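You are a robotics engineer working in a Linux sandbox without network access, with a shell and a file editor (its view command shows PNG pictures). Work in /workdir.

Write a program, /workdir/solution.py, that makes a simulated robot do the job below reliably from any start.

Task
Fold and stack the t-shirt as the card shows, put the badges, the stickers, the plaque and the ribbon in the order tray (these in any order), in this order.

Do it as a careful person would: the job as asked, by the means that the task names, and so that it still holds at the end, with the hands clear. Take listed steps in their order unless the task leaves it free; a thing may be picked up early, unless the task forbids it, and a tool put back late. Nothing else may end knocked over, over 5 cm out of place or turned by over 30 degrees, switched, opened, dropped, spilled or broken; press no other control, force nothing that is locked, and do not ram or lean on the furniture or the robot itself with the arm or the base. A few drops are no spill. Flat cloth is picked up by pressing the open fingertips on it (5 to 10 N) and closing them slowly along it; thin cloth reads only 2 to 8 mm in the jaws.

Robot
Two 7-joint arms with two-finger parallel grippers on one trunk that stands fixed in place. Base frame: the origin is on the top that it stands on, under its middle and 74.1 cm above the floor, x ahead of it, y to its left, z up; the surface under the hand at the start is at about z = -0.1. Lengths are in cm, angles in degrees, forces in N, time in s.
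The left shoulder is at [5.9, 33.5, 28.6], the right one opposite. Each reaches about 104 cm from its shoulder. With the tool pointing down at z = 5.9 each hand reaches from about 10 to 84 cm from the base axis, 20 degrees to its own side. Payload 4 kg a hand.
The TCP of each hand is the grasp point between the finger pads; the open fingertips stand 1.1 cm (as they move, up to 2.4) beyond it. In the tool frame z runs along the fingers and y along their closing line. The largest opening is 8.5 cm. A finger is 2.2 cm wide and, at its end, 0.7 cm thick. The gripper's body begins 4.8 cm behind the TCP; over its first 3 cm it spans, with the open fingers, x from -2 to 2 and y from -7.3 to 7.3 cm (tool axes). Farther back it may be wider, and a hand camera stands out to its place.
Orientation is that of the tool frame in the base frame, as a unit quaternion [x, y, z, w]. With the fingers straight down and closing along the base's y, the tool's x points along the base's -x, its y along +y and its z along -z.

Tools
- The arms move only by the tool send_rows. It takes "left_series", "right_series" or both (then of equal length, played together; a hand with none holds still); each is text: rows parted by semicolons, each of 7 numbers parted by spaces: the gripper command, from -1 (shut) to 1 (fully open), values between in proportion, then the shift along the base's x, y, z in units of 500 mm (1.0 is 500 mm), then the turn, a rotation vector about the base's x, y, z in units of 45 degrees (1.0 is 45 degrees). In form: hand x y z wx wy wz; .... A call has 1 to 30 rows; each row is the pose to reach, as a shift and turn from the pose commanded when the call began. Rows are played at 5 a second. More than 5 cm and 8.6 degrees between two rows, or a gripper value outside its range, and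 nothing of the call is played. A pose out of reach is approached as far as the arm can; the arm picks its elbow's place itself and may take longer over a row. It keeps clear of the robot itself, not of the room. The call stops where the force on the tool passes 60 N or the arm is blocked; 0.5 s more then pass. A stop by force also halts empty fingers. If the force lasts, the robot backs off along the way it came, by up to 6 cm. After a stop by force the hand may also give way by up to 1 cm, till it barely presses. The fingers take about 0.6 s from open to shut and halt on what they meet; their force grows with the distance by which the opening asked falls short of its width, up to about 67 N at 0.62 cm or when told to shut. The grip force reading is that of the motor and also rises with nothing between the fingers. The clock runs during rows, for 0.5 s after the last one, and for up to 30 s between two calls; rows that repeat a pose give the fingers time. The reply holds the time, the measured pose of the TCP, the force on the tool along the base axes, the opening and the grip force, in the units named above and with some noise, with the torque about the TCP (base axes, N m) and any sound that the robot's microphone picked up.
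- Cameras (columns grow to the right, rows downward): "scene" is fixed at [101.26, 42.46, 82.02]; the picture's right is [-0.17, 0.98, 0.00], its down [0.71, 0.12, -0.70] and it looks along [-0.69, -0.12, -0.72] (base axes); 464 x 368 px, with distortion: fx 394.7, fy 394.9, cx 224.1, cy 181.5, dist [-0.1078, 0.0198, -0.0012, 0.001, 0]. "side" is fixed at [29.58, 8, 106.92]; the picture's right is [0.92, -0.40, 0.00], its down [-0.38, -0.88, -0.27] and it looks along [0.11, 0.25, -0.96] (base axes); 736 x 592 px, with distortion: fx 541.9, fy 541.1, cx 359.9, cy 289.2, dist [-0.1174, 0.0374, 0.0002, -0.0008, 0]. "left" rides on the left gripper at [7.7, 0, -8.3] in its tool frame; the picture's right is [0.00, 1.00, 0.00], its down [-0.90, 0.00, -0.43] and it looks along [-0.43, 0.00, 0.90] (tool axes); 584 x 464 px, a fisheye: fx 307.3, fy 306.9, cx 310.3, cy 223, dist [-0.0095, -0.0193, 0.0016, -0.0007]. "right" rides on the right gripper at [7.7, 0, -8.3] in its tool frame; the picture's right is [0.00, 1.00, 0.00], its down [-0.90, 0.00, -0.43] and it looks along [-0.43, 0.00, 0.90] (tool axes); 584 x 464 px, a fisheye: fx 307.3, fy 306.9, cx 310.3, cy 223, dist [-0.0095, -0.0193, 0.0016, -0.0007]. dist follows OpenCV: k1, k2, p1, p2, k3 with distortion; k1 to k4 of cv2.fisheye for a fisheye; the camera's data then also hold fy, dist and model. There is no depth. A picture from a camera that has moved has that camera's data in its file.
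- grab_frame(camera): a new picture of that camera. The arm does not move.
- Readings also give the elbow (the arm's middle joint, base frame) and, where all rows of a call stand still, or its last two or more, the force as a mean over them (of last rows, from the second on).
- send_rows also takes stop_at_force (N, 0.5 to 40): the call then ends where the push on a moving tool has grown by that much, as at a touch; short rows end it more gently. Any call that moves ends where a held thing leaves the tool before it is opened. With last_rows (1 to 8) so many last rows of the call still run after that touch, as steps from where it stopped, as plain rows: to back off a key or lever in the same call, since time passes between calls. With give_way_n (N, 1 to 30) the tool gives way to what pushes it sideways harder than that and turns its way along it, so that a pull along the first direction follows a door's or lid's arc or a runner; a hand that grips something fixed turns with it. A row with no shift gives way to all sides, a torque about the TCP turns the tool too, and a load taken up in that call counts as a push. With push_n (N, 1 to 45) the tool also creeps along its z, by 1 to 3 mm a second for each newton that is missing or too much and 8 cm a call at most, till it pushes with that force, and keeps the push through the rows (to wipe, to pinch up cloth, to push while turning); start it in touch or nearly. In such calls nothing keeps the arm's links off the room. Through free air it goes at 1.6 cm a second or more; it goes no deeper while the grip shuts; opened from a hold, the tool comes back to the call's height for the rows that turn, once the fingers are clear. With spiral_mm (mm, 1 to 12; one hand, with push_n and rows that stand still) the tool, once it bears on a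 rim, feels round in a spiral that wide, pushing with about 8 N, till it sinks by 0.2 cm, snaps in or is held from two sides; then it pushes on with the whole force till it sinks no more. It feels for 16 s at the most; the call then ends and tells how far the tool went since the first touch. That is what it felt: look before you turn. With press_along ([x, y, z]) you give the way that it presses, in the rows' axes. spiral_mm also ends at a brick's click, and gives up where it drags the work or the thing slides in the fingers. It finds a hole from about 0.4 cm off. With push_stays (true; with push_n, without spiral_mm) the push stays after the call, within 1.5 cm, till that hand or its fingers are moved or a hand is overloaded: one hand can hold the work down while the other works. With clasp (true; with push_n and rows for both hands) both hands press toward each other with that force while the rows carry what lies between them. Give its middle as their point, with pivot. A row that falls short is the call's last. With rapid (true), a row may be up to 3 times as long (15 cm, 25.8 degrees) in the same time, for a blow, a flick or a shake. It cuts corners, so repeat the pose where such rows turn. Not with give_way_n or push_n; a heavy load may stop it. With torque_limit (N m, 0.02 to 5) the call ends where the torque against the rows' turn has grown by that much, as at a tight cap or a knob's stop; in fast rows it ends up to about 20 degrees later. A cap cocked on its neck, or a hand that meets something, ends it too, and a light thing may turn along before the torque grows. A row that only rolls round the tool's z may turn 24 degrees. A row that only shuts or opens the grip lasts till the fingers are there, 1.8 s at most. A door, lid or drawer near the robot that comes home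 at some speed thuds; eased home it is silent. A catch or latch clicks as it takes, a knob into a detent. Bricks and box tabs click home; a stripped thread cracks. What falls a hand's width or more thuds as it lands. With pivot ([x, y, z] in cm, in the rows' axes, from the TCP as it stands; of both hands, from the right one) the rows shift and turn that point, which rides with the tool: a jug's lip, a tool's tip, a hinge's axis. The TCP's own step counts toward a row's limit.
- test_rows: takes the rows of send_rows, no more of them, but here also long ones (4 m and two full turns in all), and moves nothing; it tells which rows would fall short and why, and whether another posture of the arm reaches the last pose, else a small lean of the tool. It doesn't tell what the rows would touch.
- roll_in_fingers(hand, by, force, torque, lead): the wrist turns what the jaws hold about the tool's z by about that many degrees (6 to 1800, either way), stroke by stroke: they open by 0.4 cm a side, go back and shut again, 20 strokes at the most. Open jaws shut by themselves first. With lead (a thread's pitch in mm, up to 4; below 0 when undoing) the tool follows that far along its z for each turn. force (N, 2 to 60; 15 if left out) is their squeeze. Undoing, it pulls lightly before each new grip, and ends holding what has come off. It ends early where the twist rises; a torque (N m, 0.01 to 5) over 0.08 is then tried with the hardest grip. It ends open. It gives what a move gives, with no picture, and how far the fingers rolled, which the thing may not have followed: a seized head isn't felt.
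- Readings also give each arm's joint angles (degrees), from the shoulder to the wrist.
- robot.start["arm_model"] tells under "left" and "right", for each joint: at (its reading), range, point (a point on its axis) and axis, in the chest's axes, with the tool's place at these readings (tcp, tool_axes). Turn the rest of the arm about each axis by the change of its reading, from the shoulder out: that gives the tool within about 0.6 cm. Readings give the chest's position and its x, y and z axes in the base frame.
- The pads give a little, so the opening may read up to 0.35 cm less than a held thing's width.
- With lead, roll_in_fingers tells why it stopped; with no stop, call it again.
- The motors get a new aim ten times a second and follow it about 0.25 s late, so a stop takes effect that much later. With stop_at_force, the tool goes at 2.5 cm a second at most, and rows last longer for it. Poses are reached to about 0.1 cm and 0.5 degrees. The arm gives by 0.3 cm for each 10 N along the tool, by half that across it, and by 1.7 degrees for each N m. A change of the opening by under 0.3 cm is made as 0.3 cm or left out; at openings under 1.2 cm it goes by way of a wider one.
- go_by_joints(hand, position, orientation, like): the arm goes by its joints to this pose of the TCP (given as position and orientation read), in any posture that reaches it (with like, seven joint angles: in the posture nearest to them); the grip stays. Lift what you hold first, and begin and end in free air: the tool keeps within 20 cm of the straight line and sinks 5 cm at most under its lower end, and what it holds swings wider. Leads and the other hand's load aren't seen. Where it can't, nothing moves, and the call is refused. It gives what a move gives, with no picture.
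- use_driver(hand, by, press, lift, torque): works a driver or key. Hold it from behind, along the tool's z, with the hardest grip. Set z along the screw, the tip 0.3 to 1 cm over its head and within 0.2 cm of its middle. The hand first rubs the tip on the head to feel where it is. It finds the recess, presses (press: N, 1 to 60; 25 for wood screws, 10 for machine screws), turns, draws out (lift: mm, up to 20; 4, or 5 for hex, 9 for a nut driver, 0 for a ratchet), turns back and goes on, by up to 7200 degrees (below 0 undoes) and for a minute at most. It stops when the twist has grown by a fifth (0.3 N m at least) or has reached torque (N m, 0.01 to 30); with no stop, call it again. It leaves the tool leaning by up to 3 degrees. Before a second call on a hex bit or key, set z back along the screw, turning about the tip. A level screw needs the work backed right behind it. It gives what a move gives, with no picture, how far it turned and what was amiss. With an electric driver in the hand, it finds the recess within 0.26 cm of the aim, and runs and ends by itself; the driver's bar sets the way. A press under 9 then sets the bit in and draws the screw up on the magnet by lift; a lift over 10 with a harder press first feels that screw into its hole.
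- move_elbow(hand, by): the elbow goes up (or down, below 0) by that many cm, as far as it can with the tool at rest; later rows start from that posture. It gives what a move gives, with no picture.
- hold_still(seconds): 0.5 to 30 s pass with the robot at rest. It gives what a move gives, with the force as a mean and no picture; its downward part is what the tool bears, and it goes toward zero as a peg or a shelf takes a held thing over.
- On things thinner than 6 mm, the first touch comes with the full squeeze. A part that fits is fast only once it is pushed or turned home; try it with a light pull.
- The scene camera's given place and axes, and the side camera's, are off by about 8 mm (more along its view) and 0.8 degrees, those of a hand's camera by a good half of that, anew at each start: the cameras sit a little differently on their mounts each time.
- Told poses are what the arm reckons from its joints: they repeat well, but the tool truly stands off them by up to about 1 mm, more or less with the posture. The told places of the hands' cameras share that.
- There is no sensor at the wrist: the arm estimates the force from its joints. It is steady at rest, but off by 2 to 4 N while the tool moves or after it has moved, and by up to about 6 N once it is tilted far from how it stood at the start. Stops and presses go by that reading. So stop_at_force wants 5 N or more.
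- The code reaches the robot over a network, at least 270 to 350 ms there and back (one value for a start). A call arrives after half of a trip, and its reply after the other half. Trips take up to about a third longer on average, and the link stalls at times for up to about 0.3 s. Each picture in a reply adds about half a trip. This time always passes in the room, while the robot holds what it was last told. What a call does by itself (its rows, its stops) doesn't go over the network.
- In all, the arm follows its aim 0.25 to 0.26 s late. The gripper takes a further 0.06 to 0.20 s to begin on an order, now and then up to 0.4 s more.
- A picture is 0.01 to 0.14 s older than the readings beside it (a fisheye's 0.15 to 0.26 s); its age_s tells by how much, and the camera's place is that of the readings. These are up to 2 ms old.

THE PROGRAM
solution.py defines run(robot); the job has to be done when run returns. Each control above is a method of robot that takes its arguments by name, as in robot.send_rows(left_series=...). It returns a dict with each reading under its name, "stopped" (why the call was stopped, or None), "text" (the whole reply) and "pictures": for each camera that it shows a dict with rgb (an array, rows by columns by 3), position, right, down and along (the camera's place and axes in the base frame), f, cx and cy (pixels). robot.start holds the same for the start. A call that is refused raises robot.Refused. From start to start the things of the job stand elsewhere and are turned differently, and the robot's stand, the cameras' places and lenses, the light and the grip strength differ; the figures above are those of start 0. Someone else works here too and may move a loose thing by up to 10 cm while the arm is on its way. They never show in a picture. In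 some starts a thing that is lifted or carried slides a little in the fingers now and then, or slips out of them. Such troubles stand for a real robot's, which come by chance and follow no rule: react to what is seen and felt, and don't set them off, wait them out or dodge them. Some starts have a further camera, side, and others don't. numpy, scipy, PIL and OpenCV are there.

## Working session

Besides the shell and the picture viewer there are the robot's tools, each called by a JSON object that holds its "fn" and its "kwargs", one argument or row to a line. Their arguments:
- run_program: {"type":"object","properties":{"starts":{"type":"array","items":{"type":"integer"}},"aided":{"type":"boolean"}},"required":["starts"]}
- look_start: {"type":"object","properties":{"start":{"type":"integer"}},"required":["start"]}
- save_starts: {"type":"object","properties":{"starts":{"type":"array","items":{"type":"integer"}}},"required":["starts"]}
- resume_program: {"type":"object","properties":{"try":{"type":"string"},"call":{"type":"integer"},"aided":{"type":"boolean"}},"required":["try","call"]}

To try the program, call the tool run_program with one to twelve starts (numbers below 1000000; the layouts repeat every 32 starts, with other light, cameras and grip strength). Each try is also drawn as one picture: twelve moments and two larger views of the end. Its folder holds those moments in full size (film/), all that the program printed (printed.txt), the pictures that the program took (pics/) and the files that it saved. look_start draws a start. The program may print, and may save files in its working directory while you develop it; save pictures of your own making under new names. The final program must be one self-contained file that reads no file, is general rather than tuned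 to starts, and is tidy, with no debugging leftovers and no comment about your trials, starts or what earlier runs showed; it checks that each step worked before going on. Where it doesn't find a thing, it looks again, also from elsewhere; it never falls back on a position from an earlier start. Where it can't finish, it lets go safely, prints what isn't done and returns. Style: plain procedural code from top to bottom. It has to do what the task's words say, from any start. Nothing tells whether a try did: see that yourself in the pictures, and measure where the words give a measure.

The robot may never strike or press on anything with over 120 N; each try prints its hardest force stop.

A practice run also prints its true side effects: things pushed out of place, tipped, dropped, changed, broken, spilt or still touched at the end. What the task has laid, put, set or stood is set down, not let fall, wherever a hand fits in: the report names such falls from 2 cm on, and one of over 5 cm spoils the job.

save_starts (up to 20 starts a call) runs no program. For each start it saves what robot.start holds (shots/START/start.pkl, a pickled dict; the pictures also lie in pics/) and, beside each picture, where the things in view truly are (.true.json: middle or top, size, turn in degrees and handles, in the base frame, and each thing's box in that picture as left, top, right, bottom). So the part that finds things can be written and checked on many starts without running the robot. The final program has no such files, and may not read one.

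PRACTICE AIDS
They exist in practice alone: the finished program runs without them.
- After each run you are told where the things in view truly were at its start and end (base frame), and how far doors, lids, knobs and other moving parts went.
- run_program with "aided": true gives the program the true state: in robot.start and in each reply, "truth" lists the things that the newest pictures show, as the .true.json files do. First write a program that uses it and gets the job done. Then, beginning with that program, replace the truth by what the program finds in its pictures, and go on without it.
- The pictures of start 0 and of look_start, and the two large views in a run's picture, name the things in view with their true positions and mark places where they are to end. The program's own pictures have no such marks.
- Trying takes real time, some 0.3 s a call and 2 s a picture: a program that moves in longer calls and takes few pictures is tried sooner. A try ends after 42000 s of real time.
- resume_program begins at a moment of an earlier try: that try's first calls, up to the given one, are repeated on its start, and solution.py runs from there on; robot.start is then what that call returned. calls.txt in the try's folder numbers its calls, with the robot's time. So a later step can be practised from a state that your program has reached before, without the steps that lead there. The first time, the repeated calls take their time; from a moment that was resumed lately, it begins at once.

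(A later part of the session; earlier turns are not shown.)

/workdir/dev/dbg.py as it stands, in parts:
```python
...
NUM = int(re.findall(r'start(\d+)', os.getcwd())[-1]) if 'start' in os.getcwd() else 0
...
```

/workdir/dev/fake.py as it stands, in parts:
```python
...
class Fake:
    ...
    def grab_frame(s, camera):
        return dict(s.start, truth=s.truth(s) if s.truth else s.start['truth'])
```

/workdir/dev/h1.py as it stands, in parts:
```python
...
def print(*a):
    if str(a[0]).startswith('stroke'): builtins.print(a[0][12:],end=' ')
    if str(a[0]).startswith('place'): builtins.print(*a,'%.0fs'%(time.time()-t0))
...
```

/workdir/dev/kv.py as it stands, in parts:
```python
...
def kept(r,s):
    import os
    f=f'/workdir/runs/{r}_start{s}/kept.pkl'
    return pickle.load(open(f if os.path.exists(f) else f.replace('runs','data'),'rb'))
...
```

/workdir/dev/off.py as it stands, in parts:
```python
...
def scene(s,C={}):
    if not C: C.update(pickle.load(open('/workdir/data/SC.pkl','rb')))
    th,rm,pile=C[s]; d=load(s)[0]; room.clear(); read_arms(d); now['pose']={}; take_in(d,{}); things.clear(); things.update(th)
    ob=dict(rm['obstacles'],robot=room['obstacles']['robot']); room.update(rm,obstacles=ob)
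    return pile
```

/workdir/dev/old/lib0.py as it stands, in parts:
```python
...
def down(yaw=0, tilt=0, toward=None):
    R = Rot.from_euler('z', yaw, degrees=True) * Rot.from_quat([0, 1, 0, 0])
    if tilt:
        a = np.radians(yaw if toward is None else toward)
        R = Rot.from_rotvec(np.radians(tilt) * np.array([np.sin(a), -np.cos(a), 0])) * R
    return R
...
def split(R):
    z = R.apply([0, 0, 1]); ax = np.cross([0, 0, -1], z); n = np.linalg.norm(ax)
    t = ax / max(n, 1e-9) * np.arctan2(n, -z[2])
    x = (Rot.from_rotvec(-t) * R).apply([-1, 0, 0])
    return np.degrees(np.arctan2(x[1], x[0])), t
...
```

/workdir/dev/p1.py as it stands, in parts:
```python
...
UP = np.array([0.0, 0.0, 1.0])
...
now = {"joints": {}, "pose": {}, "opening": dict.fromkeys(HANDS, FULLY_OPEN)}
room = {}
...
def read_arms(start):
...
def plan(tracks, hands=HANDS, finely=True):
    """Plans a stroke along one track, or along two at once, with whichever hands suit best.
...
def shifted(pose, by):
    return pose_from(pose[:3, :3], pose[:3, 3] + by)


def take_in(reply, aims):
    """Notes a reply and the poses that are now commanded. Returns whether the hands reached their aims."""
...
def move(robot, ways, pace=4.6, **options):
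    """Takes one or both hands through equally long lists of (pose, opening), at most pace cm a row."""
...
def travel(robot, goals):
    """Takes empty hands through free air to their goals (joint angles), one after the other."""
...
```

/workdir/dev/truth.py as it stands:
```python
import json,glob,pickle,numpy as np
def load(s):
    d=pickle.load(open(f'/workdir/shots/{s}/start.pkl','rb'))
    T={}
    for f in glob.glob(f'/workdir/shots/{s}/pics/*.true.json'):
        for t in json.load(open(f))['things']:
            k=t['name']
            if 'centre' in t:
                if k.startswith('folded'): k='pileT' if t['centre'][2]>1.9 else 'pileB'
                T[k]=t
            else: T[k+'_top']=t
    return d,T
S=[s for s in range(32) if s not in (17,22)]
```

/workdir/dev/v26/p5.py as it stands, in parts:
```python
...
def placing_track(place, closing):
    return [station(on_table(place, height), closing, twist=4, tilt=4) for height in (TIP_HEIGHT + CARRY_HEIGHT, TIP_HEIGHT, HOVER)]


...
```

View /workdir/dev/a.png

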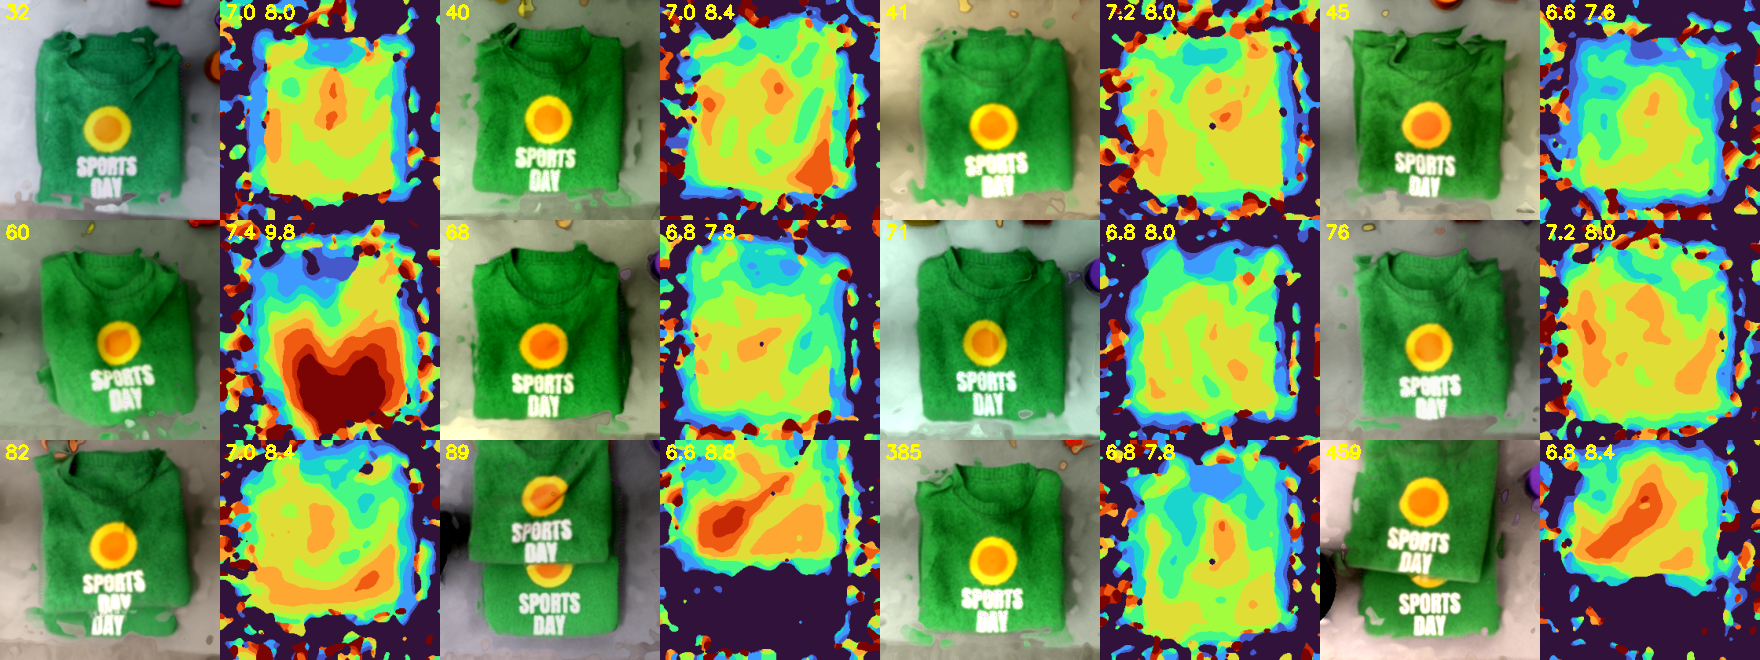

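```bash
cd /workdir/dev; cat > t55.py <<'E'
import glob,re,sys
for r in sys.argv[2:]:
  for f in sorted(glob.glob(f'/workdir/data/{r}_start*/log.txt')):
    t=open(f).read()
    for m in re.finditer(r'^(%s) (\w).*\[([^\[]*)\]\n((?:.*go .*\n)*)((?:   grip.*\n)*)(.*)'%sys.argv[1],t,re.M):
        G=re.findall(r'grip (\S+) (\S+) (\S+)',m[5]); e=re.search(m[2]+r': \[.*?\] Fz\S+ (w\S+ g\S+)',m[6])
        print(f.split('/')[3].replace('_start','/'),m[1][:3],m[3].split()[2],len(G),' '.join('%s:%s'%(g[0],g[2]) for g in G[-7:]),'|',e and e[1],'TROUBLE' in m[6] or '')
E
python3 t55.py badges 025 027; python3 - <<'E'
import json,glob
for s in (0,1,9): 
    for t in json.load(open(glob.glob(f'/workdir/shots/{s}/pics/*scene.true.json')[0])):
        if 'badge' in t['name']: print(t)
E
cat res.py; cat ../runs/027_start385/printed.txt | tail -5
```

```text
025/35 bad 4.6 9 4.47:0.0 4.42:0.2 4.37:0.2 4.32:0.1 4.27:0.1 4.22:0.3 4.17:3.5 | w4.24 g3.6 
025/36 bad 4.3 10 4.13:0.0 4.08:0.1 4.03:0.1 3.98:0.0 3.93:0.2 3.88:0.1 3.83:2.4 | w3.88 g2.6 
025/37 bad 4.4 13 4.08:0.0 4.03:0.1 3.98:0.0 3.93:0.0 3.88:0.0 3.83:1.1 3.78:2.1 | w3.88 g4.2 
025/39 bad 4.8 11 4.55:0.2 4.50:0.0 4.45:0.0 4.40:0.0 4.35:0.2 4.30:0.1 4.25:2.0 | w4.28 g1.4 
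025/427 bad 4.8 11 4.64:0.1 4.59:0.1 4.54:0.0 4.49:0.0 4.44:0.1 4.39:0.0 4.34:2.4 | w4.4 g2.3 
025/44 bad 4.5 10 4.37:0.0 4.32:0.0 4.27:0.0 4.22:0.0 4.17:1.6 4.12:1.0 4.07:3.5 | w4.16 g3.7 
025/47 bad 4.7 13 4.38:0.0 4.33:0.1 4.28:0.1 4.23:0.7 4.18:0.7 4.13:1.3 4.08:2.8 | w4.15 g2.2 
025/57 bad 4.6 7 4.63:0.0 4.58:0.0 4.53:0.0 4.48:0.0 4.43:0.0 4.38:0.0 4.33:2.4 | w4.32 g0.7 
025/58 bad 4.8 14 4.46:0.1 4.41:0.2 4.36:0.1 4.31:0.1 4.26:0.3 4.21:0.2 4.16:2.2 | w4.15 g1.5 
025/62 bad 4.7 0  | w6.96 g0.2 True
025/62 bad 4.7 10 4.55:0.0 4.50:0.0 4.45:0.1 4.40:0.0 4.35:0.4 4.30:0.1 4.25:2.9 | w4.28 g2.6 
027/32 bad 4.3 40 2.67:0.0 2.62:0.1 2.57:0.1 2.52:0.0 2.47:0.1 2.42:0.0 2.37:0.1 | w2.41 g0.1 True
027/32 bad 4.4 9 4.25:0.3 4.20:0.1 4.15:0.3 4.10:0.6 4.05:0.7 4.00:1.0 3.95:2.4 | w4.03 g1.0 
027/385 bad 4.8 12 4.51:0.0 4.46:0.1 4.41:0.0 4.36:0.0 4.31:0.1 4.26:0.8 4.21:0.0 | w4.16 g0.2 True
027/385 bad 4.6 13 4.26:0.1 4.21:0.0 4.16:0.1 4.11:0.0 4.06:0.3 4.01:0.4 3.96:1.1 | w3.96 g0.7 True
027/385 bad 4.4 13 4.14:0.0 4.09:0.0 4.04:0.4 3.99:0.0 3.94:0.5 3.89:0.8 3.84:1.7 | w3.93 g1.6 
027/40 bad 4.4 10 4.30:0.1 4.25:0.0 4.20:0.1 4.15:0.0 4.10:0.0 4.05:0.1 4.00:1.7 | w4.08 g2.5 
027/41 bad 4.9 0  | w7.16 g0.3 True
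027/41 bad 4.8 13 4.55:0.1 4.50:0.2 4.45:0.0 4.40:0.0 4.35:1.1 4.30:0.5 4.25:3.6 | w4.36 g3.6 
027/45 bad 4.4 10 4.23:0.1 4.18:0.0 4.13:0.0 4.08:0.1 4.03:1.4 3.98:1.0 3.93:3.0 | w4.04 g3.8 
027/459 bad 4.8 10 4.64:0.1 4.59:0.0 4.54:0.1 4.49:0.0 4.44:0.1 4.39:0.8 4.34:2.7 | w4.39 g2.6 
027/60 bad 4.8 13 4.46:0.1 4.41:0.0 4.36:0.1 4.31:0.1 4.26:0.1 4.21:1.0 4.16:1.8 | w4.22 g21.5 
027/68 bad 4.2 7 4.17:0.1 4.12:0.1 4.07:0.2 4.02:0.0 3.97:0.0 3.92:0.0 3.87:2.1 | w3.89 g2.5 
027/71 bad 4.6 8 4.53:0.1 4.48:0.0 4.43:0.0 4.38:0.1 4.33:0.1 4.28:0.1 4.23:1.7 | w4.29 g1.8 
027/76 bad 4.5 9 4.37:0.0 4.32:0.0 4.27:0.2 4.22:0.1 4.17:0.1 4.12:1.1 4.07:2.7 | w4.16 g2.6 
027/82 bad 4.8 9 4.68:0.0 4.63:0.0 4.58:0.0 4.53:0.5 4.48:0.7 4.43:0.9 4.38:2.4 | w4.45 g2.4 
027/89 bad 4.6 7 4.65:0.1 4.60:0.1 4.55:0.0 4.50:0.0 4.45:0.1 4.40:0.1 4.35:2.2 | w4.33 g0.0 
def restore(robot, run='016', k=4):
    K = pickle.load(open(f'/workdir/data/{run}_start{NUM}/kept.pkl', 'rb'))
    read_arms(pickle.load(open(f'/workdir/shots/{NUM}/start.pkl', 'rb')))
    things.update(K[k]['things']); room.update(K[k]['room']); mounts.update(K[k]['mounts'])
    take_in(robot.start, {})
    for h in HANDS: now['opening'][h] = min(round(robot.start[h + '_width'] + .04, 1), 8.5)
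    f = K[5]['way']
    return K[k]['way'], {'fold': K[5]['at'] + 11 * f, 'forwards': f, 'length': np.ptp(things['pile'] @ f), 'width': np.ptp(things['pile'] @ right_of(f)), 'height': 3.7}
SHOTS = []
def shot(robot, tag, cams=HANDS):
    for c in cams:
        r = robot.grab_frame(camera=c); cv2.imwrite(f'q{len(SHOTS):02d}_{tag}_{c}.png', r['pictures'][c]['rgb'][..., ::-1]); SHOTS.append(0)
        t = tee(r)
    return tTraceback (most recent call last):
  File "<stdin>", line 4, in <module>
TypeError: string indices must be integers, not 'str'
```

```bash
cd /workdir; ls runs | sed 's/_start.*//' | uniq -c | tr '\n' ' '; echo; grep -l -i -E 'badge|grip' runs/0{0,1}*/printed.txt runs/0{0,1}*/log.txt 2>/dev/null | sed 's/_start.*//' | uniq -c; grep -l -i badge dev/e*.py dev/old/*
```

```text
      1 004       6 005       6 006      12 007       6 008      12 009       2 010      12 011       4 012       3 013      12 014       1 015      12 016       1 017       1 018       1 019       1 020      12 021      12 022      12 023       5 024      12 025      12 026      12 027 
      1 runs/004
      2 runs/010
     10 runs/011
      4 runs/012
      3 runs/013
      1 runs/015
dev/e18.py
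dev/e8.py
dev/old/e3.py
dev/old/e4.py
dev/old/e5.py
dev/old/e6.py
```

```bash
cd /workdir; for d in runs/010_* runs/012_* runs/013_*; do echo "== $d"; grep -h -i -A14 'badge' $d/log.txt $d/printed.txt 2>/dev/null | cut -c1-130 | grep -v -E 'truth|go ' | head -22 | tr '\n' '|' | cut -c1-900; echo; done; grep -n -i -B3 -A12 'badge' dev/old/e3.py | head -50
```

```text
== runs/010_start11

== runs/010_start43

== runs/012_start11

== runs/012_start19
badges right [-0.03, 0.06, 0.0] cost 0.4 (array([ 49.9, -41.2,  -0.8]), array([0.8, 0.6, 0. ]), 6.79355525970459, 4.45095491409301|   grip 4.83 4.85 0.1|   grip 4.51 4.53 0.1|   grip 4.19 4.25 0.1|   grip 3.87 4.2 9.1|   grip 3.55 4.15 15.5|[154s t=197.2] over l: [31.5  0.9 16. ] Fz-0.4 w8.47 r: [ 72.4 -32.1   4.6] Fz-1.0 w4.15 |[158s t=201.4] down l: [31.5  0.9 16. ] Fz-0.4 w8.47 r: [ 72.5 -32.1   0. ] Fz0.3 w4.15 stopped in row 16 (right hand): the force |[162s t=207.1] tray 1 views l: [31.5  0.9 16. ] Fz-0.4 w8.47 r: [ 71.1 -35.2  23.2] Fz-1.7 w8.47 |

== runs/012_start26

== runs/012_start28

== runs/013_start11
badges right cost 2.7 [ 31.3 -39.1  -0. ] [7.3 4.9 4.9 7.1 0.8] [ 46.4 -50.1  -0. ]|   fill badges 700 1.00|Trying again: the fingers missed the badges|badges right cost 2.7 [ 31.3 -39.2  -0. ] [7.3 4.9 4.9 7.1 0.4] [ 46.3 -50.   -0. ]|   fill badges 706 1.00|Trying again: the fingers missed the badges|badges right cost 2.6 [ 31.3 -39.3  -0. ] [7.3 4.9 4.9 7.1 0.3] [ 46.3 -50.1  -0. ]|   fill badges 706 1.00|Trying again: the fingers missed the badges|badges right cost 2.7 [ 31.2 -39.3  -0. ] [7.3 5.  5.  7.2 0.2] [ 46.3 -50.1  -0. ]|   fill badges 709 1.00|Trying again: the fingers missed the badges|badges right cost 2.6 [ 31.3 -39.3  -0. ] [7.3 4.9 4.9 7.1 0. ] [ 46.4 -50.1  -0. ]|   fill badges 701 1.00|Trying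 again: the fingers missed the badges|badges right cost 2.7 [ 31.3 -39.4  -0. ] [ 7.3  4.9  4.9  7.1 -0.2] [ 46.4 -50.   -0. ]|   fill badges 698 1.00|Trying again: the fingers m

== runs/013_start26
badges left cost 0.3 [39.6 33.5 -0.7] [  6.9   4.6   4.6   6.8 -21.6] [33.1 55.8 -0.7]|   fill badges 617 1.00|   grip 3.65 4.15 32.2|   fill tray 4740 0.82|[163s t=193.7] down l: [33.  55.8  0.1] Fz-1.8 w4.15 r: [25.4 -8.  22.8] Fz-1.0 w8.52 stopped in row 15 (left hand): the force on |plaque left cost 0.8 [50.  45.8 -0.7] [ 6.8  4.1  4.1  6.3 65. ] [29.  49.  -0.7]|   fill plaque 534 1.00|   grip 3.80 4.12 19.7|   fill tray 1513 0.83|[201s t=237.8] down l: [29.  49.   0.1] Fz-0.5 w4.12 r: [25.4 -8.  22.8] Fz-1.0 w8.52 stopped in row 15 (left hand): the force on |ribbon left cost 0.2 [54.1 52.8 -0.7] [ 4.3  4.2  4.3  6.5 -4.9] [26.6 53.3 -0.7]|   fill ribbon 271 0.94|   grip 3.96 4.32 19.0|   fill tray 4989 0.62|[244s t=291.0] down l: [26.6 53.3  0.1] Fz-0.2 w4.32 r: [25.4 -8.  22.8] Fz-1.0 w8.52 stopped in row 15 (left hand): the force on |[264s t=315.9] tray 2 views l: [33.5 53.4 23.3

== runs/013_start28
badges right cost 0.8 [ 34.  -32.7  -0.9] [ 7.   4.7  4.7  6.9 16. ] [ 55.8 -31.8  -0.9]|   fill badges 646 0.99|   grip 4.01 4.23 21.1|   fill tray 4157 0.97|[117s t=139.8] down l: [30.6 13.  22.9] Fz1.3 w8.49 r: [ 55.8 -31.8  -0.2] Fz0.5 w4.23 stopped in row 15 (right hand): the force o|stickers right cost 0.2 [ 39.2 -38.   -0.9] [ 5.2  5.   5.1  7.3 -9.9] [ 50.7 -29.   -0.9]|   fill stickers 410 0.74|   grip 4.44 4.6 23.7|   fill tray 3628 0.78|[158s t=190.0] down l: [30.6 13.  22.9] Fz1.3 w8.49 r: [ 50.7 -28.9  -0.2] Fz0.6 w4.6 stopped in row 15 (right hand): the force on|ribbon right cost 0.5 [ 49.3 -50.2  -0.9] [  4.2   4.1   4.1   6.3 -69.9] [ 59.  -26.2  -0.9]|   fill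 ribbon 248 0.93|   grip 3.76 4.16 34.3|   fill tray 5115 0.74|[201s t=242.4] down l: [30.6 13.  22.9] Fz1.3 w8.49 r: [ 59.  -26.2  -0.1] Fz0.8 w4.16 stopped in row 15 (right hand): the force o|plaque right cost 0.1 

2-    begin(robot)
3-    k = NUM // 32
4-    T = {t['name']: t for t in robot.start['truth']}
5:    z0 = T['badges']['foot_top_z'][0]
6-    t = tee(); c = np.array(t['centre']); oc = np.array(t['own_corners'])
7-    A, B = oc[2], oc[3]
8-    inset = [2, 2, 1, 1, 0, 0][k]; radial = k % 2
9-    w = 4
10-    pa = A + unit([-1, .5, 0]) * inset; pb = B + unit([1, 0, 0]) * inset * .5
11-    aa = 0 if radial else 90
12-    ya, yb = 180 if not radial else 90, -180 if not radial else -90
13-    if not radial: yb = -10; ya = 180
14-    pa[2] = pb[2] = z0 + 3.2
15-    up = np.array([0, 0, 14.])
16-    go(right=[([44, -45, 32], down(ya)), (pa + up, down(ya), w)], left=[([25, 5, 35], down(yb)), (pb + up, down(yb), w)], step=4.8)
17-    show('over'); print(S['r']['left_joint angles'], S['r']['right_joint angles'])
```

```bash
cd /workdir; grep -l '^badges' runs/*/log.txt | sed 's/_start.*//' | uniq -c; grep -h -A16 '^badges' runs/015_*/log.txt | cut -c1-110 | head -40; ls runs/012_start19 runs/015_*; python3 - <<'E'
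import sys; sys.path.insert(0,'dev')
from truth import load
for s in (1,0,9): print(load(s)[1]['badges'])
E
grep -n -E ' (6[6-9][0-9])\.' runs/027_start385/calls.txt | cut -d: -f2 | tr '\n' ';'
```

```text
      1 runs/012
      3 runs/013
     12 runs/022
     12 runs/023
     10 runs/025
     12 runs/027
runs/012_start19:
calls.txt
film
film.png
k00_tray.png
kept.pkl
log.txt
pics
printed.txt
solution.py

runs/015_start19:
R.pkl
calls.txt
film
film.png
log.txt
pics
printed.txt
solution.py
{'name': 'badges', 'centre': [42.7, -36.7, 1.5], 'size': [6.6, 4.3, 3.0], 'yaw': 37.0, 'tilt': 0, 'foot_top_z': [0.0, 3.0], 'box': [91, 108, 141, 162]}
{'name': 'badges', 'centre': [38.5, 32.8, 1.2], 'size': [6.3, 4.0, 2.6], 'yaw': 133.0, 'tilt': 0, 'foot_top_z': [-0.1, 2.6], 'box': [154, 142, 205, 197]}
{'name': 'badges', 'centre': [39.7, -29.8, 1.2], 'size': [6.7, 4.4, 2.8], 'yaw': 23.0, 'tilt': 0, 'foot_top_z': [-0.2, 2.7], 'box': [131, 81, 188, 140]}
243 660.4 s send_rows;244 662.4 s send_rows;245 664.4 s send_rows;246 666.5 s send_rows;247 668.5 s send_rows;248 670.6 s send_rows;249 672.6 s send_rows;250 674.7 s send_rows;251 676.7 s send_rows;252 678.7 s send_rows;253 680.7 s send_rows;254 682.8 s send_rows;255 684.8 s send_rows;256 687.4 s send_rows;257 689.3 s send_rows;258 692.2 s send_rows;259 693.5 s send_rows;260 695.8 s go_by_joints;261 696.1 s grab_frame;262 699.5 s send_rows;263 699.9 s grab_frame;
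```

```bash
cd /workdir/dev; python3 t55.py badges 022 023 | cut -c1-120; grep -n -A16 'def grip_gently' ../runs/022_start11/solution.py | cut -c1-170; grep -n 'CARTON_GRIP.*=' ../runs/02[23]_start11/solution.py; cut -c1-140 ../runs/015_start19/log.txt | head -70; tail -32 ../runs/015_start19/solution.py | cut -c1-200
```

```text
022/11 bad -0.1 0  | None 
022/12 bad -0.1 0  | None 
022/15 bad -0.2 0  | None 
022/23 bad -0.5 0  | None 
022/24 bad -0.9 0  | None 
022/27 bad -0.7 0  | None 
022/29 bad -0.7 0  | None 
022/3 bad -0.9 0  | None 
022/31 bad -0.1 0  | None 
022/5 bad -0.3 0  | None 
022/6 bad -0.3 0  | None 
022/7 bad -0.3 0  | None 
023/0 bad -0.1 0  | None 
023/1 bad 0. 0  | None 
023/1 bad 0. 0  | None 
023/11 bad -0. 0  | None 
023/12 bad -0.1 0  | None 
023/14 bad -0.1 0  | None 
023/18 bad -0.3 0  | None 
023/20 bad -0.5 0  | None 
023/25 bad -0.5 0  | None 
023/26 bad -0.7 0  | None 
023/28 bad -0.9 0  | None 
023/28 bad -0.9 0  | None 
023/8 bad -0.3 0  | None 
023/9 bad -0.2 0  | None 
1095:def grip_gently(robot, hand, size):
1096-    """Shuts the fingers in small steps until they press on something. Returns whether that has the expected size."""
1097-    for opening in np.arange(size + 0.3, max(size - 2, 1.2), -0.32):
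1098-        move(robot, {hand: [(now["pose"][hand], opening)] * 2})
1099-        print("   grip %.2f" % opening, now["reply"][hand + "_width"], now["reply"][hand + "_gripper_force"])
1100-        if now["reply"][hand + "_gripper_force"] > 15:
1101-            return now["reply"][hand + "_width"] < size + 0.9
1102-    return False
1103-
1104-
1105-def lower(robot, hand, pose):
1106-    """Lowers a held item until it bears on something. Returns whether it came down as far as the pose."""
1107-    move(robot, {hand: [(shifted(pose, -0.5 * UP), now["opening"][hand])]}, pace=0.35, stop_at_force=6)
1108-    return now["pose"][hand][2, 3] < pose[2, 3] + 1.6
1109-
1110-
1111-def let_go_and_rise(robot, hand):
../runs/023_start11/solution.py:1129:CARTON_GRIP, FIRM_GRIP = 3.5, 12.0
../runs/023_start11/solution.py:1224:    if now["reply"]["stopped"] or not grip_gently(robot, hand, stroke["size"], CARTON_GRIP if name == "badges" else FIRM_GRIP):
{'stopped': None, 'text': 'every row is in reach', 'every row is in reach': '', 'truth': [{'name': 'green t-shirt', 'centre': [38.0, -21.8, 
trunk left 0 0 8.5 x.d 0.0 11.5:11 11.0:9 10.5:7 10.0:7 9.5:7 left hand would fall short: row 11 (row 11: the arm would meet the robot's bod
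trunk left 0 0 3.5 x.d 0.0 10.0:11 9.5:10 9.0:9 8.5:8 8.0:6 left hand would fall short: row 11 (row 11: the arm would meet the robot's body;
trunk left 0 45 3.5 x.d 0.7 9.0:11 8.5:10 8.0:10 7.5:6 7.0:6 left hand would fall short: row 11 (row 11: the arm would meet the robot's body
trunk left 0 90 3.5 x.d 1.0 7.5:11 7.0:11 6.5:9 6.0:6 5.5:5 left hand would fall short: row 11 (row 11: the arm would meet the robot's body;
trunk left 0 180 3.5 x.d -0.0 10.0:11 9.5:10 9.0:9 8.5:8 8.0:6 left hand would fall short: row 11 (row 11: the arm would meet the robot's bo
trunk left 0 270 3.5 x.d -1.0 11.0:11 10.5:9 10.0:7 9.5:5 9.0:4 left hand would fall short: row 11 (row 11: the arm would meet the robot's b
trunk left -50 0 8.5 x.d 0.0 11.5:11 11.0:10 10.5:7 10.0:6 9.5:6 left hand would fall short: row 11 (row 11: the arm would meet the robot's 
trunk left -50 0 3.5 x.d 0.0 10.0:11 9.5:10 9.0:8 8.5:7 8.0:6 left hand would fall short: row 11 (row 11: the arm would meet the robot's bod
trunk left -50 45 3.5 x.d -0.7 9.0:11 8.5:10 8.0:10 7.5:6 7.0:6 left hand would fall short: row 11 (row 11: the arm would meet the robot's b
trunk left -50 90 3.5 x.d 1.0 8.0:11 7.5:11 7.0:10 6.5:7 6.0:5 left hand would fall short: row 11 (row 11: the arm would meet the robot's bo
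trunk left -50 180 3.5 x.d -0.0 10.0:11 9.5:10 9.0:8 8.5:7 8.0:6 left hand would fall short: row 11 (row 11: the arm would meet the robot's 
trunk left -50 270 3.5 x.d -1.0 11.5:11 11.0:10 10.5:7 10.0:5 9.5:4 left hand would fall short: row 11 (row 11: the arm would meet the robot
trunk -85 0 the arms cannot reach there
trunk -85 45 the arms cannot reach there
trunk -85 90 the arms cannot reach there
trunk -85 180 the arms cannot reach there
trunk -85 270 the arms cannot reach there
col left 30 0 8.5 x.d -0.0 13.0:1 12.5:1 12.0:1 11.5:1 11.0:1 left hand would fall short: row 1, 2, 3, 4, 5, 6, 7, 8, 9, 10, 11 (row 1: the 
col left 30 0 3.5 x.d -0.0 12.5:1 12.0:1 11.5:1 11.0:1 10.5:1 left hand would fall short: row 1, 2, 3, 4, 5, 6, 7, 8, 9, 10, 11 (row 1: the 
col left 30 45 3.5 x.d 0.7 11.5:10 11.0:1 10.5:1 10.0:1 9.5:1 left hand would fall short: row 10, 11 (row 10: the arm would meet the other a
col left 30 90 3.5 x.d 1.0 12.0:1 11.5:1 11.0:1 10.5:1 10.0:1 left hand would fall short: row 1, 2 (row 1: the arm would meet the other arm;
col left 30 180 3.5 x.d 0.0 12.5:1 12.0:1 11.5:1 11.0:1 10.5:1 left hand would fall short: row 1, 2, 3, 4, 5, 6, 7, 8, 9, 10, 11 (row 1: the
col left 30 270 3.5 x.d -1.0 16.0:1 15.5:1 15.0:1 14.5:1 14.0:1 left hand would fall short: row 1, 2 (row 1: the arm would meet the other ar
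     go right 2 by 66 in 4.9 s, off 7.5
owncol right 30 0 8.5 x.d 0.0 17.0:2 16.5:2 16.0:2 15.5:2 15.0:2 right hand would fall short: row 2, 3, 4, 5, 6, 7, 8, 9, 10, 11 (row 2: joi
owncol right 30 0 3.5 x.d 0.0 17.0:2 16.5:2 16.0:2 15.5:2 15.0:2 right hand would fall short: row 2, 3, 4, 5, 6, 7, 8, 9, 10, 11 (row 2: joi
     go right 2 by 45 in 5.3 s, off 7.3
owncol right 30 45 3.5 x.d 0.7 17.0:2 16.5:2 16.0:2 15.5:2 15.0:2 right hand would fall short: row 2, 3, 4, 5, 6, 7, 8, 9, 10, 11 (row 2: jo
     go right 2 by 45 in 5.6 s, off 6.6
owncol right 30 90 3.5 x.d 1.0 17.0:2 16.5:2 16.0:2 15.5:2 15.0:2 right hand would fall short: row 2, 3, 4, 5, 6, 7, 8, 9, 10, 11 (row 2: jo
owncol right 30 180 3.5 x.d -0.0 17.0:2 16.5:2 16.0:2 15.5:2 15.0:2 right hand would fall short: row 2, 3, 4, 5, 6, 7, 8, 9, 10, 11 (row 2: 
     go right 2 by 270 in 15.1 s, off 97.0
owncol right 30 270 3.5 x.d -1.0 17.0:3 16.5:2 16.0:2 15.5:2 15.0:1 right hand would fall short: row 3, 4, 5, 6, 7, 8, 9, 10, 11 (row 3: joi
    try: run2(robot)
    except Trouble as e: show('TROUBLE ' + str(e))
    except Exception: print(traceback.format_exc())
def tr(robot, h, poses, opening):
    tcp = lambda p: p[..., :3, 3] - TCP_TO_TIP * p[..., :3, 2]; poses = np.array(poses)
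    t = np.c_[np.full(len(poses), min(2 * opening / FULLY_OPEN - 1, 1)), (tcp(poses) - tcp(now['pose'][h])) / 50, turn_between(now['pose'][h], poses) / 45]
    return robot.test_rows(**{h + '_series': ";".join(" ".join(f"{v:.5f}" for v in row) for row in t)})
def run2(robot):
    read_arms(robot.start); take_in(robot.start, {}); first = True; R = []
    for tag, h, c, b in [('trunk', 'left', [0, 0, 0], 0), ('trunk', 'left', [0, 0, 0], -50), ('trunk', 'right', [0, 0, 0], -85), ('col', 'left', [5.9, -33.5, 0], 30), ('owncol', 'right', [5.9, -33.5, 
        for turn in (0, 45, 90, 180, 270):
            c = np.array(c, float); d = toward(np.float64(b))
            st = plan([[station(c + 24 * d + 18 * UP, b + turn, twist=3, tilt=3)]], [h])
            if turn >= 180:
                q = st['joints'][h]; q[:, 6] = keepq[turn - 180] - 180 * np.sign(keepq[turn - 180])
            else:
                keepq = {**(keepq if turn else {}), turn: st['joints'][h][0, 6]}
            try: get_ready(robot, st)
            except Trouble as e: print(tag, b, turn, e); continue
            for w in (8.5, 3.5) if turn == 0 else (3.5,):
                move(robot, {h: [(now['pose'][h], w)]}); P = now['pose'][h]; out = []
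                for r in np.arange(17, 5, -.5):
                    zs = [12, 9, 7, 5, 4, 3, 2, 1, 0, -.8]
                    rep = tr(robot, h, [pose_from(P[:3, :3], c + r * d + z * UP) for z in [15] + zs], 3.5)
                    R.append((tag, h, b, turn, w, r, P, rep['text']))
                    if first: print(rep); first = False
                    if 'short by' in rep['text']:
                        out.append((r, re.findall(r'row (\d+)', rep['text'])[0]))
                        if len(out) == 1: txt = rep['text']
                        if len(out) > 4: break
                print(tag, h, b, turn, w, 'x.d %.1f' % (P[:3, 0] @ d), *['%.1f:%s' % o for o in out], txt[:130] if out else '')
    pickle.dump(R, open('R.pkl', 'wb'))
```

```bash
cd /workdir/dev; for s in 1 28; do grep -A14 '^badges' ../data/023_start$s/log.txt | sed '/^plaque/,$d;/^stick/,$d' | cut -c1-100 | sed 's/   grip//' | tr '\n' '|'; echo; done; python3 - <<'E'
import pickle,glob
from truth import load
for f in sorted(glob.glob('/workdir/data/02[2357]_start*/kept.pkl')):
    k=pickle.load(open(f,'rb'))[-1]; s=int(f.split('start')[1].split('/')[0])
    for t in k['views'][-1].get('truth',[]):
        if t['name']=='badges' and k['tag']=='tray':
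            try: o=load(s%32)[1]['badges']['size']
            except Exception: o=None
            if o!=t['size'] or len(t)>7: print(f.split('/')[3],t['size'],o,[x for x in t if x not in('name','centre','size','yaw','tilt','foot_top_z','box')])
E
```

```text
badges right cost 0.1 [ 42.6 -36.6   0. ] [ 7.   4.6  4.6  6.8 10.1] [ 64.  -32.7   0. ]|   fill badges 635 1.00| 4.74 4.71 0.1| 4.58 4.65 0.6| 4.42 4.43 0.5| 4.26 4.25 1.4|Trying again: stopped in row 4 (right hand): the held thing left the tool; the commanded pose is now|badges right cost 0.1 [ 42.5 -36.5   0. ] [ 7.   4.1  4.1  6.3 10.7] [ 64.5 -32.9   0. ]|   fill badges 548 1.00| 4.20 4.19 0.1| 4.04 4.0 0.0| 3.88 3.91 0.5| 3.72 3.72 1.3| 3.56 3.69 10.3|   fill tray 1653 1.00|[2389s t=663.2] down l: [40.5  5.  22.4] Fz0.8 w8.53 r: [ 64.5 -32.9   0.7] Fz3.6 w3.69 stopped in r|
badges right cost 0.2 [ 34.  -32.7  -0.9] [ 7.   4.7  4.7  6.9 16. ] [ 55.9 -32.   -0.9]|   fill badges 633 1.00| 4.76 4.71 0.0| 4.60 4.65 0.1| 4.44 4.44 0.1| 4.28 4.28 2.4| 4.12 4.21 47.6|Trying again: stopped in row 1 (right hand): the held thing left the tool; the commanded pose is now|badges right cost 0.2 [ 34.  -32.8  -0.9] [ 7.   4.6  4.6  6.8 16. ] [ 55.8 -31.8  -0.9]|   fill badges 633 1.00| 4.73 4.81 0.0| 4.57 4.6 0.3| 4.41 4.39 0.1| 4.25 4.28 0.0| 4.09 4.23 10.9|   fill tray 4140 1.00|[2625s t=732.1] down l: [30.6 13.  23.9] Fz-0.6 w8.51 r: [ 55.9 -31.8  -0.2] Fz-0.6 w4.23 stopped in|
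```

```bash
cd /workdir/dev; python3 - <<'E'
import glob,re
from truth import load
for f in sorted(glob.glob('/workdir/data/02[23]_start*/log.txt')):
    t=open(f).read(); s=int(f.split('start')[1].split('/')[0]); m=re.search(r'^badges (\w).*?(\] down[^\n]*)',t,re.M|re.S)
    G=re.findall(r'grip (\S+) (\S+) (\S+)',m[0])
    print(f.split('/')[3].replace('_start','/'),load(s)[1]['badges']['size'][1],' '.join(':'.join(g) for g in G[-3:]),re.search(m[1]+r': \[.*?\] Fz\S+ (w\S+)',m[2])[1])
E
```

```text
022/11 4.4 4.23:4.41:3.8 3.91:4.38:11.8 3.59:4.3:21.7 w4.3
022/12 4.2 4.41:4.39:0.0 4.09:4.15:3.1 3.77:3.94:15.2 w3.94
022/15 4.2 3.52:3.72:14.9 3.20:3.35:12.2 2.88:3.16:23.7 w3.16
022/23 4.1 4.29:4.32:0.2 3.97:4.08:1.8 3.65:3.96:19.1 w3.96
022/24 4.5 4.77:4.8:0.0 4.45:4.48:3.1 4.13:4.45:24.7 w4.45
022/27 4.0 3.32:3.54:7.0 3.00:3.23:13.6 2.68:2.99:19.5 w2.99
022/29 4.4 4.53:4.51:0.1 4.21:4.37:4.0 3.89:4.33:16.5 w4.33
022/3 4.2 4.37:4.4:0.1 4.05:4.19:9.6 3.73:4.16:30.3 w4.16
022/31 4.5 4.46:4.52:0.0 4.14:4.45:9.0 3.82:4.45:22.3 w4.39
022/5 3.9 3.13:3.32:11.8 2.81:3.0:13.9 2.49:2.76:18.0 w2.76
022/6 4.0 4.04:4.03:0.1 3.72:3.93:7.2 3.40:3.87:23.3 w3.87
022/7 4.3 4.29:4.32:0.0 3.97:4.25:12.3 3.65:4.11:35.2 w4.11
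023/0 4.0 4.24:4.28:0.1 4.08:4.08:0.1 3.92:4.05:5.7 w4.05
023/1 4.3 3.88:3.91:0.5 3.72:3.72:1.3 3.56:3.69:10.3 w3.69
023/11 4.4 4.36:4.44:0.1 4.20:4.41:2.7 4.04:4.41:8.8 w4.38
023/12 4.2 4.41:4.39:0.2 4.25:4.28:0.2 4.09:4.15:3.7 w4.15
023/14 4.4 4.49:4.52:0.0 4.33:4.35:1.1 4.17:4.35:4.3 w4.35
023/18 4.5 4.54:4.52:0.0 4.38:4.44:1.0 4.22:4.32:4.2 w4.28
023/20 3.9 4.07:4.12:0.1 3.91:3.92:0.1 3.75:3.88:9.7 w3.88
023/25 4.2 4.43:4.44:0.1 4.27:4.4:1.7 4.11:4.35:9.4 w4.2
023/26 4.2 4.44:4.49:0.1 4.28:4.28:0.9 4.12:4.2:4.5 w4.2
023/28 4.3 4.41:4.39:0.1 4.25:4.28:0.0 4.09:4.23:10.9 w4.23
023/8 4.1 4.12:4.09:0.5 3.96:4.09:2.7 3.80:4.03:10.7 w4.03
023/9 4.4 4.42:4.45:0.1 4.26:4.35:2.2 4.10:4.31:5.2 w4.31
```

```bash
cd /workdir/dev; cat > e21.py <<'E'
def run2(robot):
    wider, turn = [(0.33, 90), (0.33, 0), (0.52, 90)][NUM // 32 % 3]
    read_arms(robot.start); take_in(robot.start, {})
    T = {t['name']: t for t in robot.start['truth']}['badges']; room['table'] = T['foot_top_z'][0]
    st = plan([placing_track(np.array(T['centre']), T['yaw'] + turn)[::-1]], ['right'])
    (h, P), = st['poses'].items(); D = shifted(P[st['marks'][1]], -.3 * UP)
    travel(robot, {h: st['joints'][h][0]})
    size = T['size'][turn // 90]; print('VAR', wider, turn, size)
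    move(robot, {h: [(P[0], min(size + 2, 8.5))] * 3 + [(D, min(size + 2, 8.5))]}, 2)
    def mv(w, **k):
        try: move(robot, {h: w}, **k)
        except Trouble as e: print('!' + str(e)[30:50], end=' ')
        s = [v for k, v in now['reply'].items() if 'sound' in k or 'heard' in k]
        if s: print(s, end=' ')
    for o in np.arange(size + .3, size - .3, -.025):
        mv([(D, o + w) for w in (wider, wider, 0, 0)]); r = now['reply']; r2 = robot.hold_still(seconds=.5)
        print('%.0f:%.0f:%s/%s' % (100 * (size - o), 100 * (size - r[h + '_width']), r[h + '_gripper_force'], r2[h + '_gripper_force']), end='')
        if o < size + .09:
            mv([(shifted(D, .8 * UP), o)]); z = [t for t in robot.grab_frame(camera=h)['truth'] if t['name'] == 'badges'][0]['centre'][2]
            print('^%.0f' % (10 * (z - T['centre'][2])), end=''); mv([(D, o)], pace=.5)
        print(end=' ')
    mv([(D, 8)] * 3 + [(P[0], 8)])
E
bash mk.sh p1.py p2.py p3.py p4.py p5.py p6.py dbg.py e21.py
```

```text
(no output)
```

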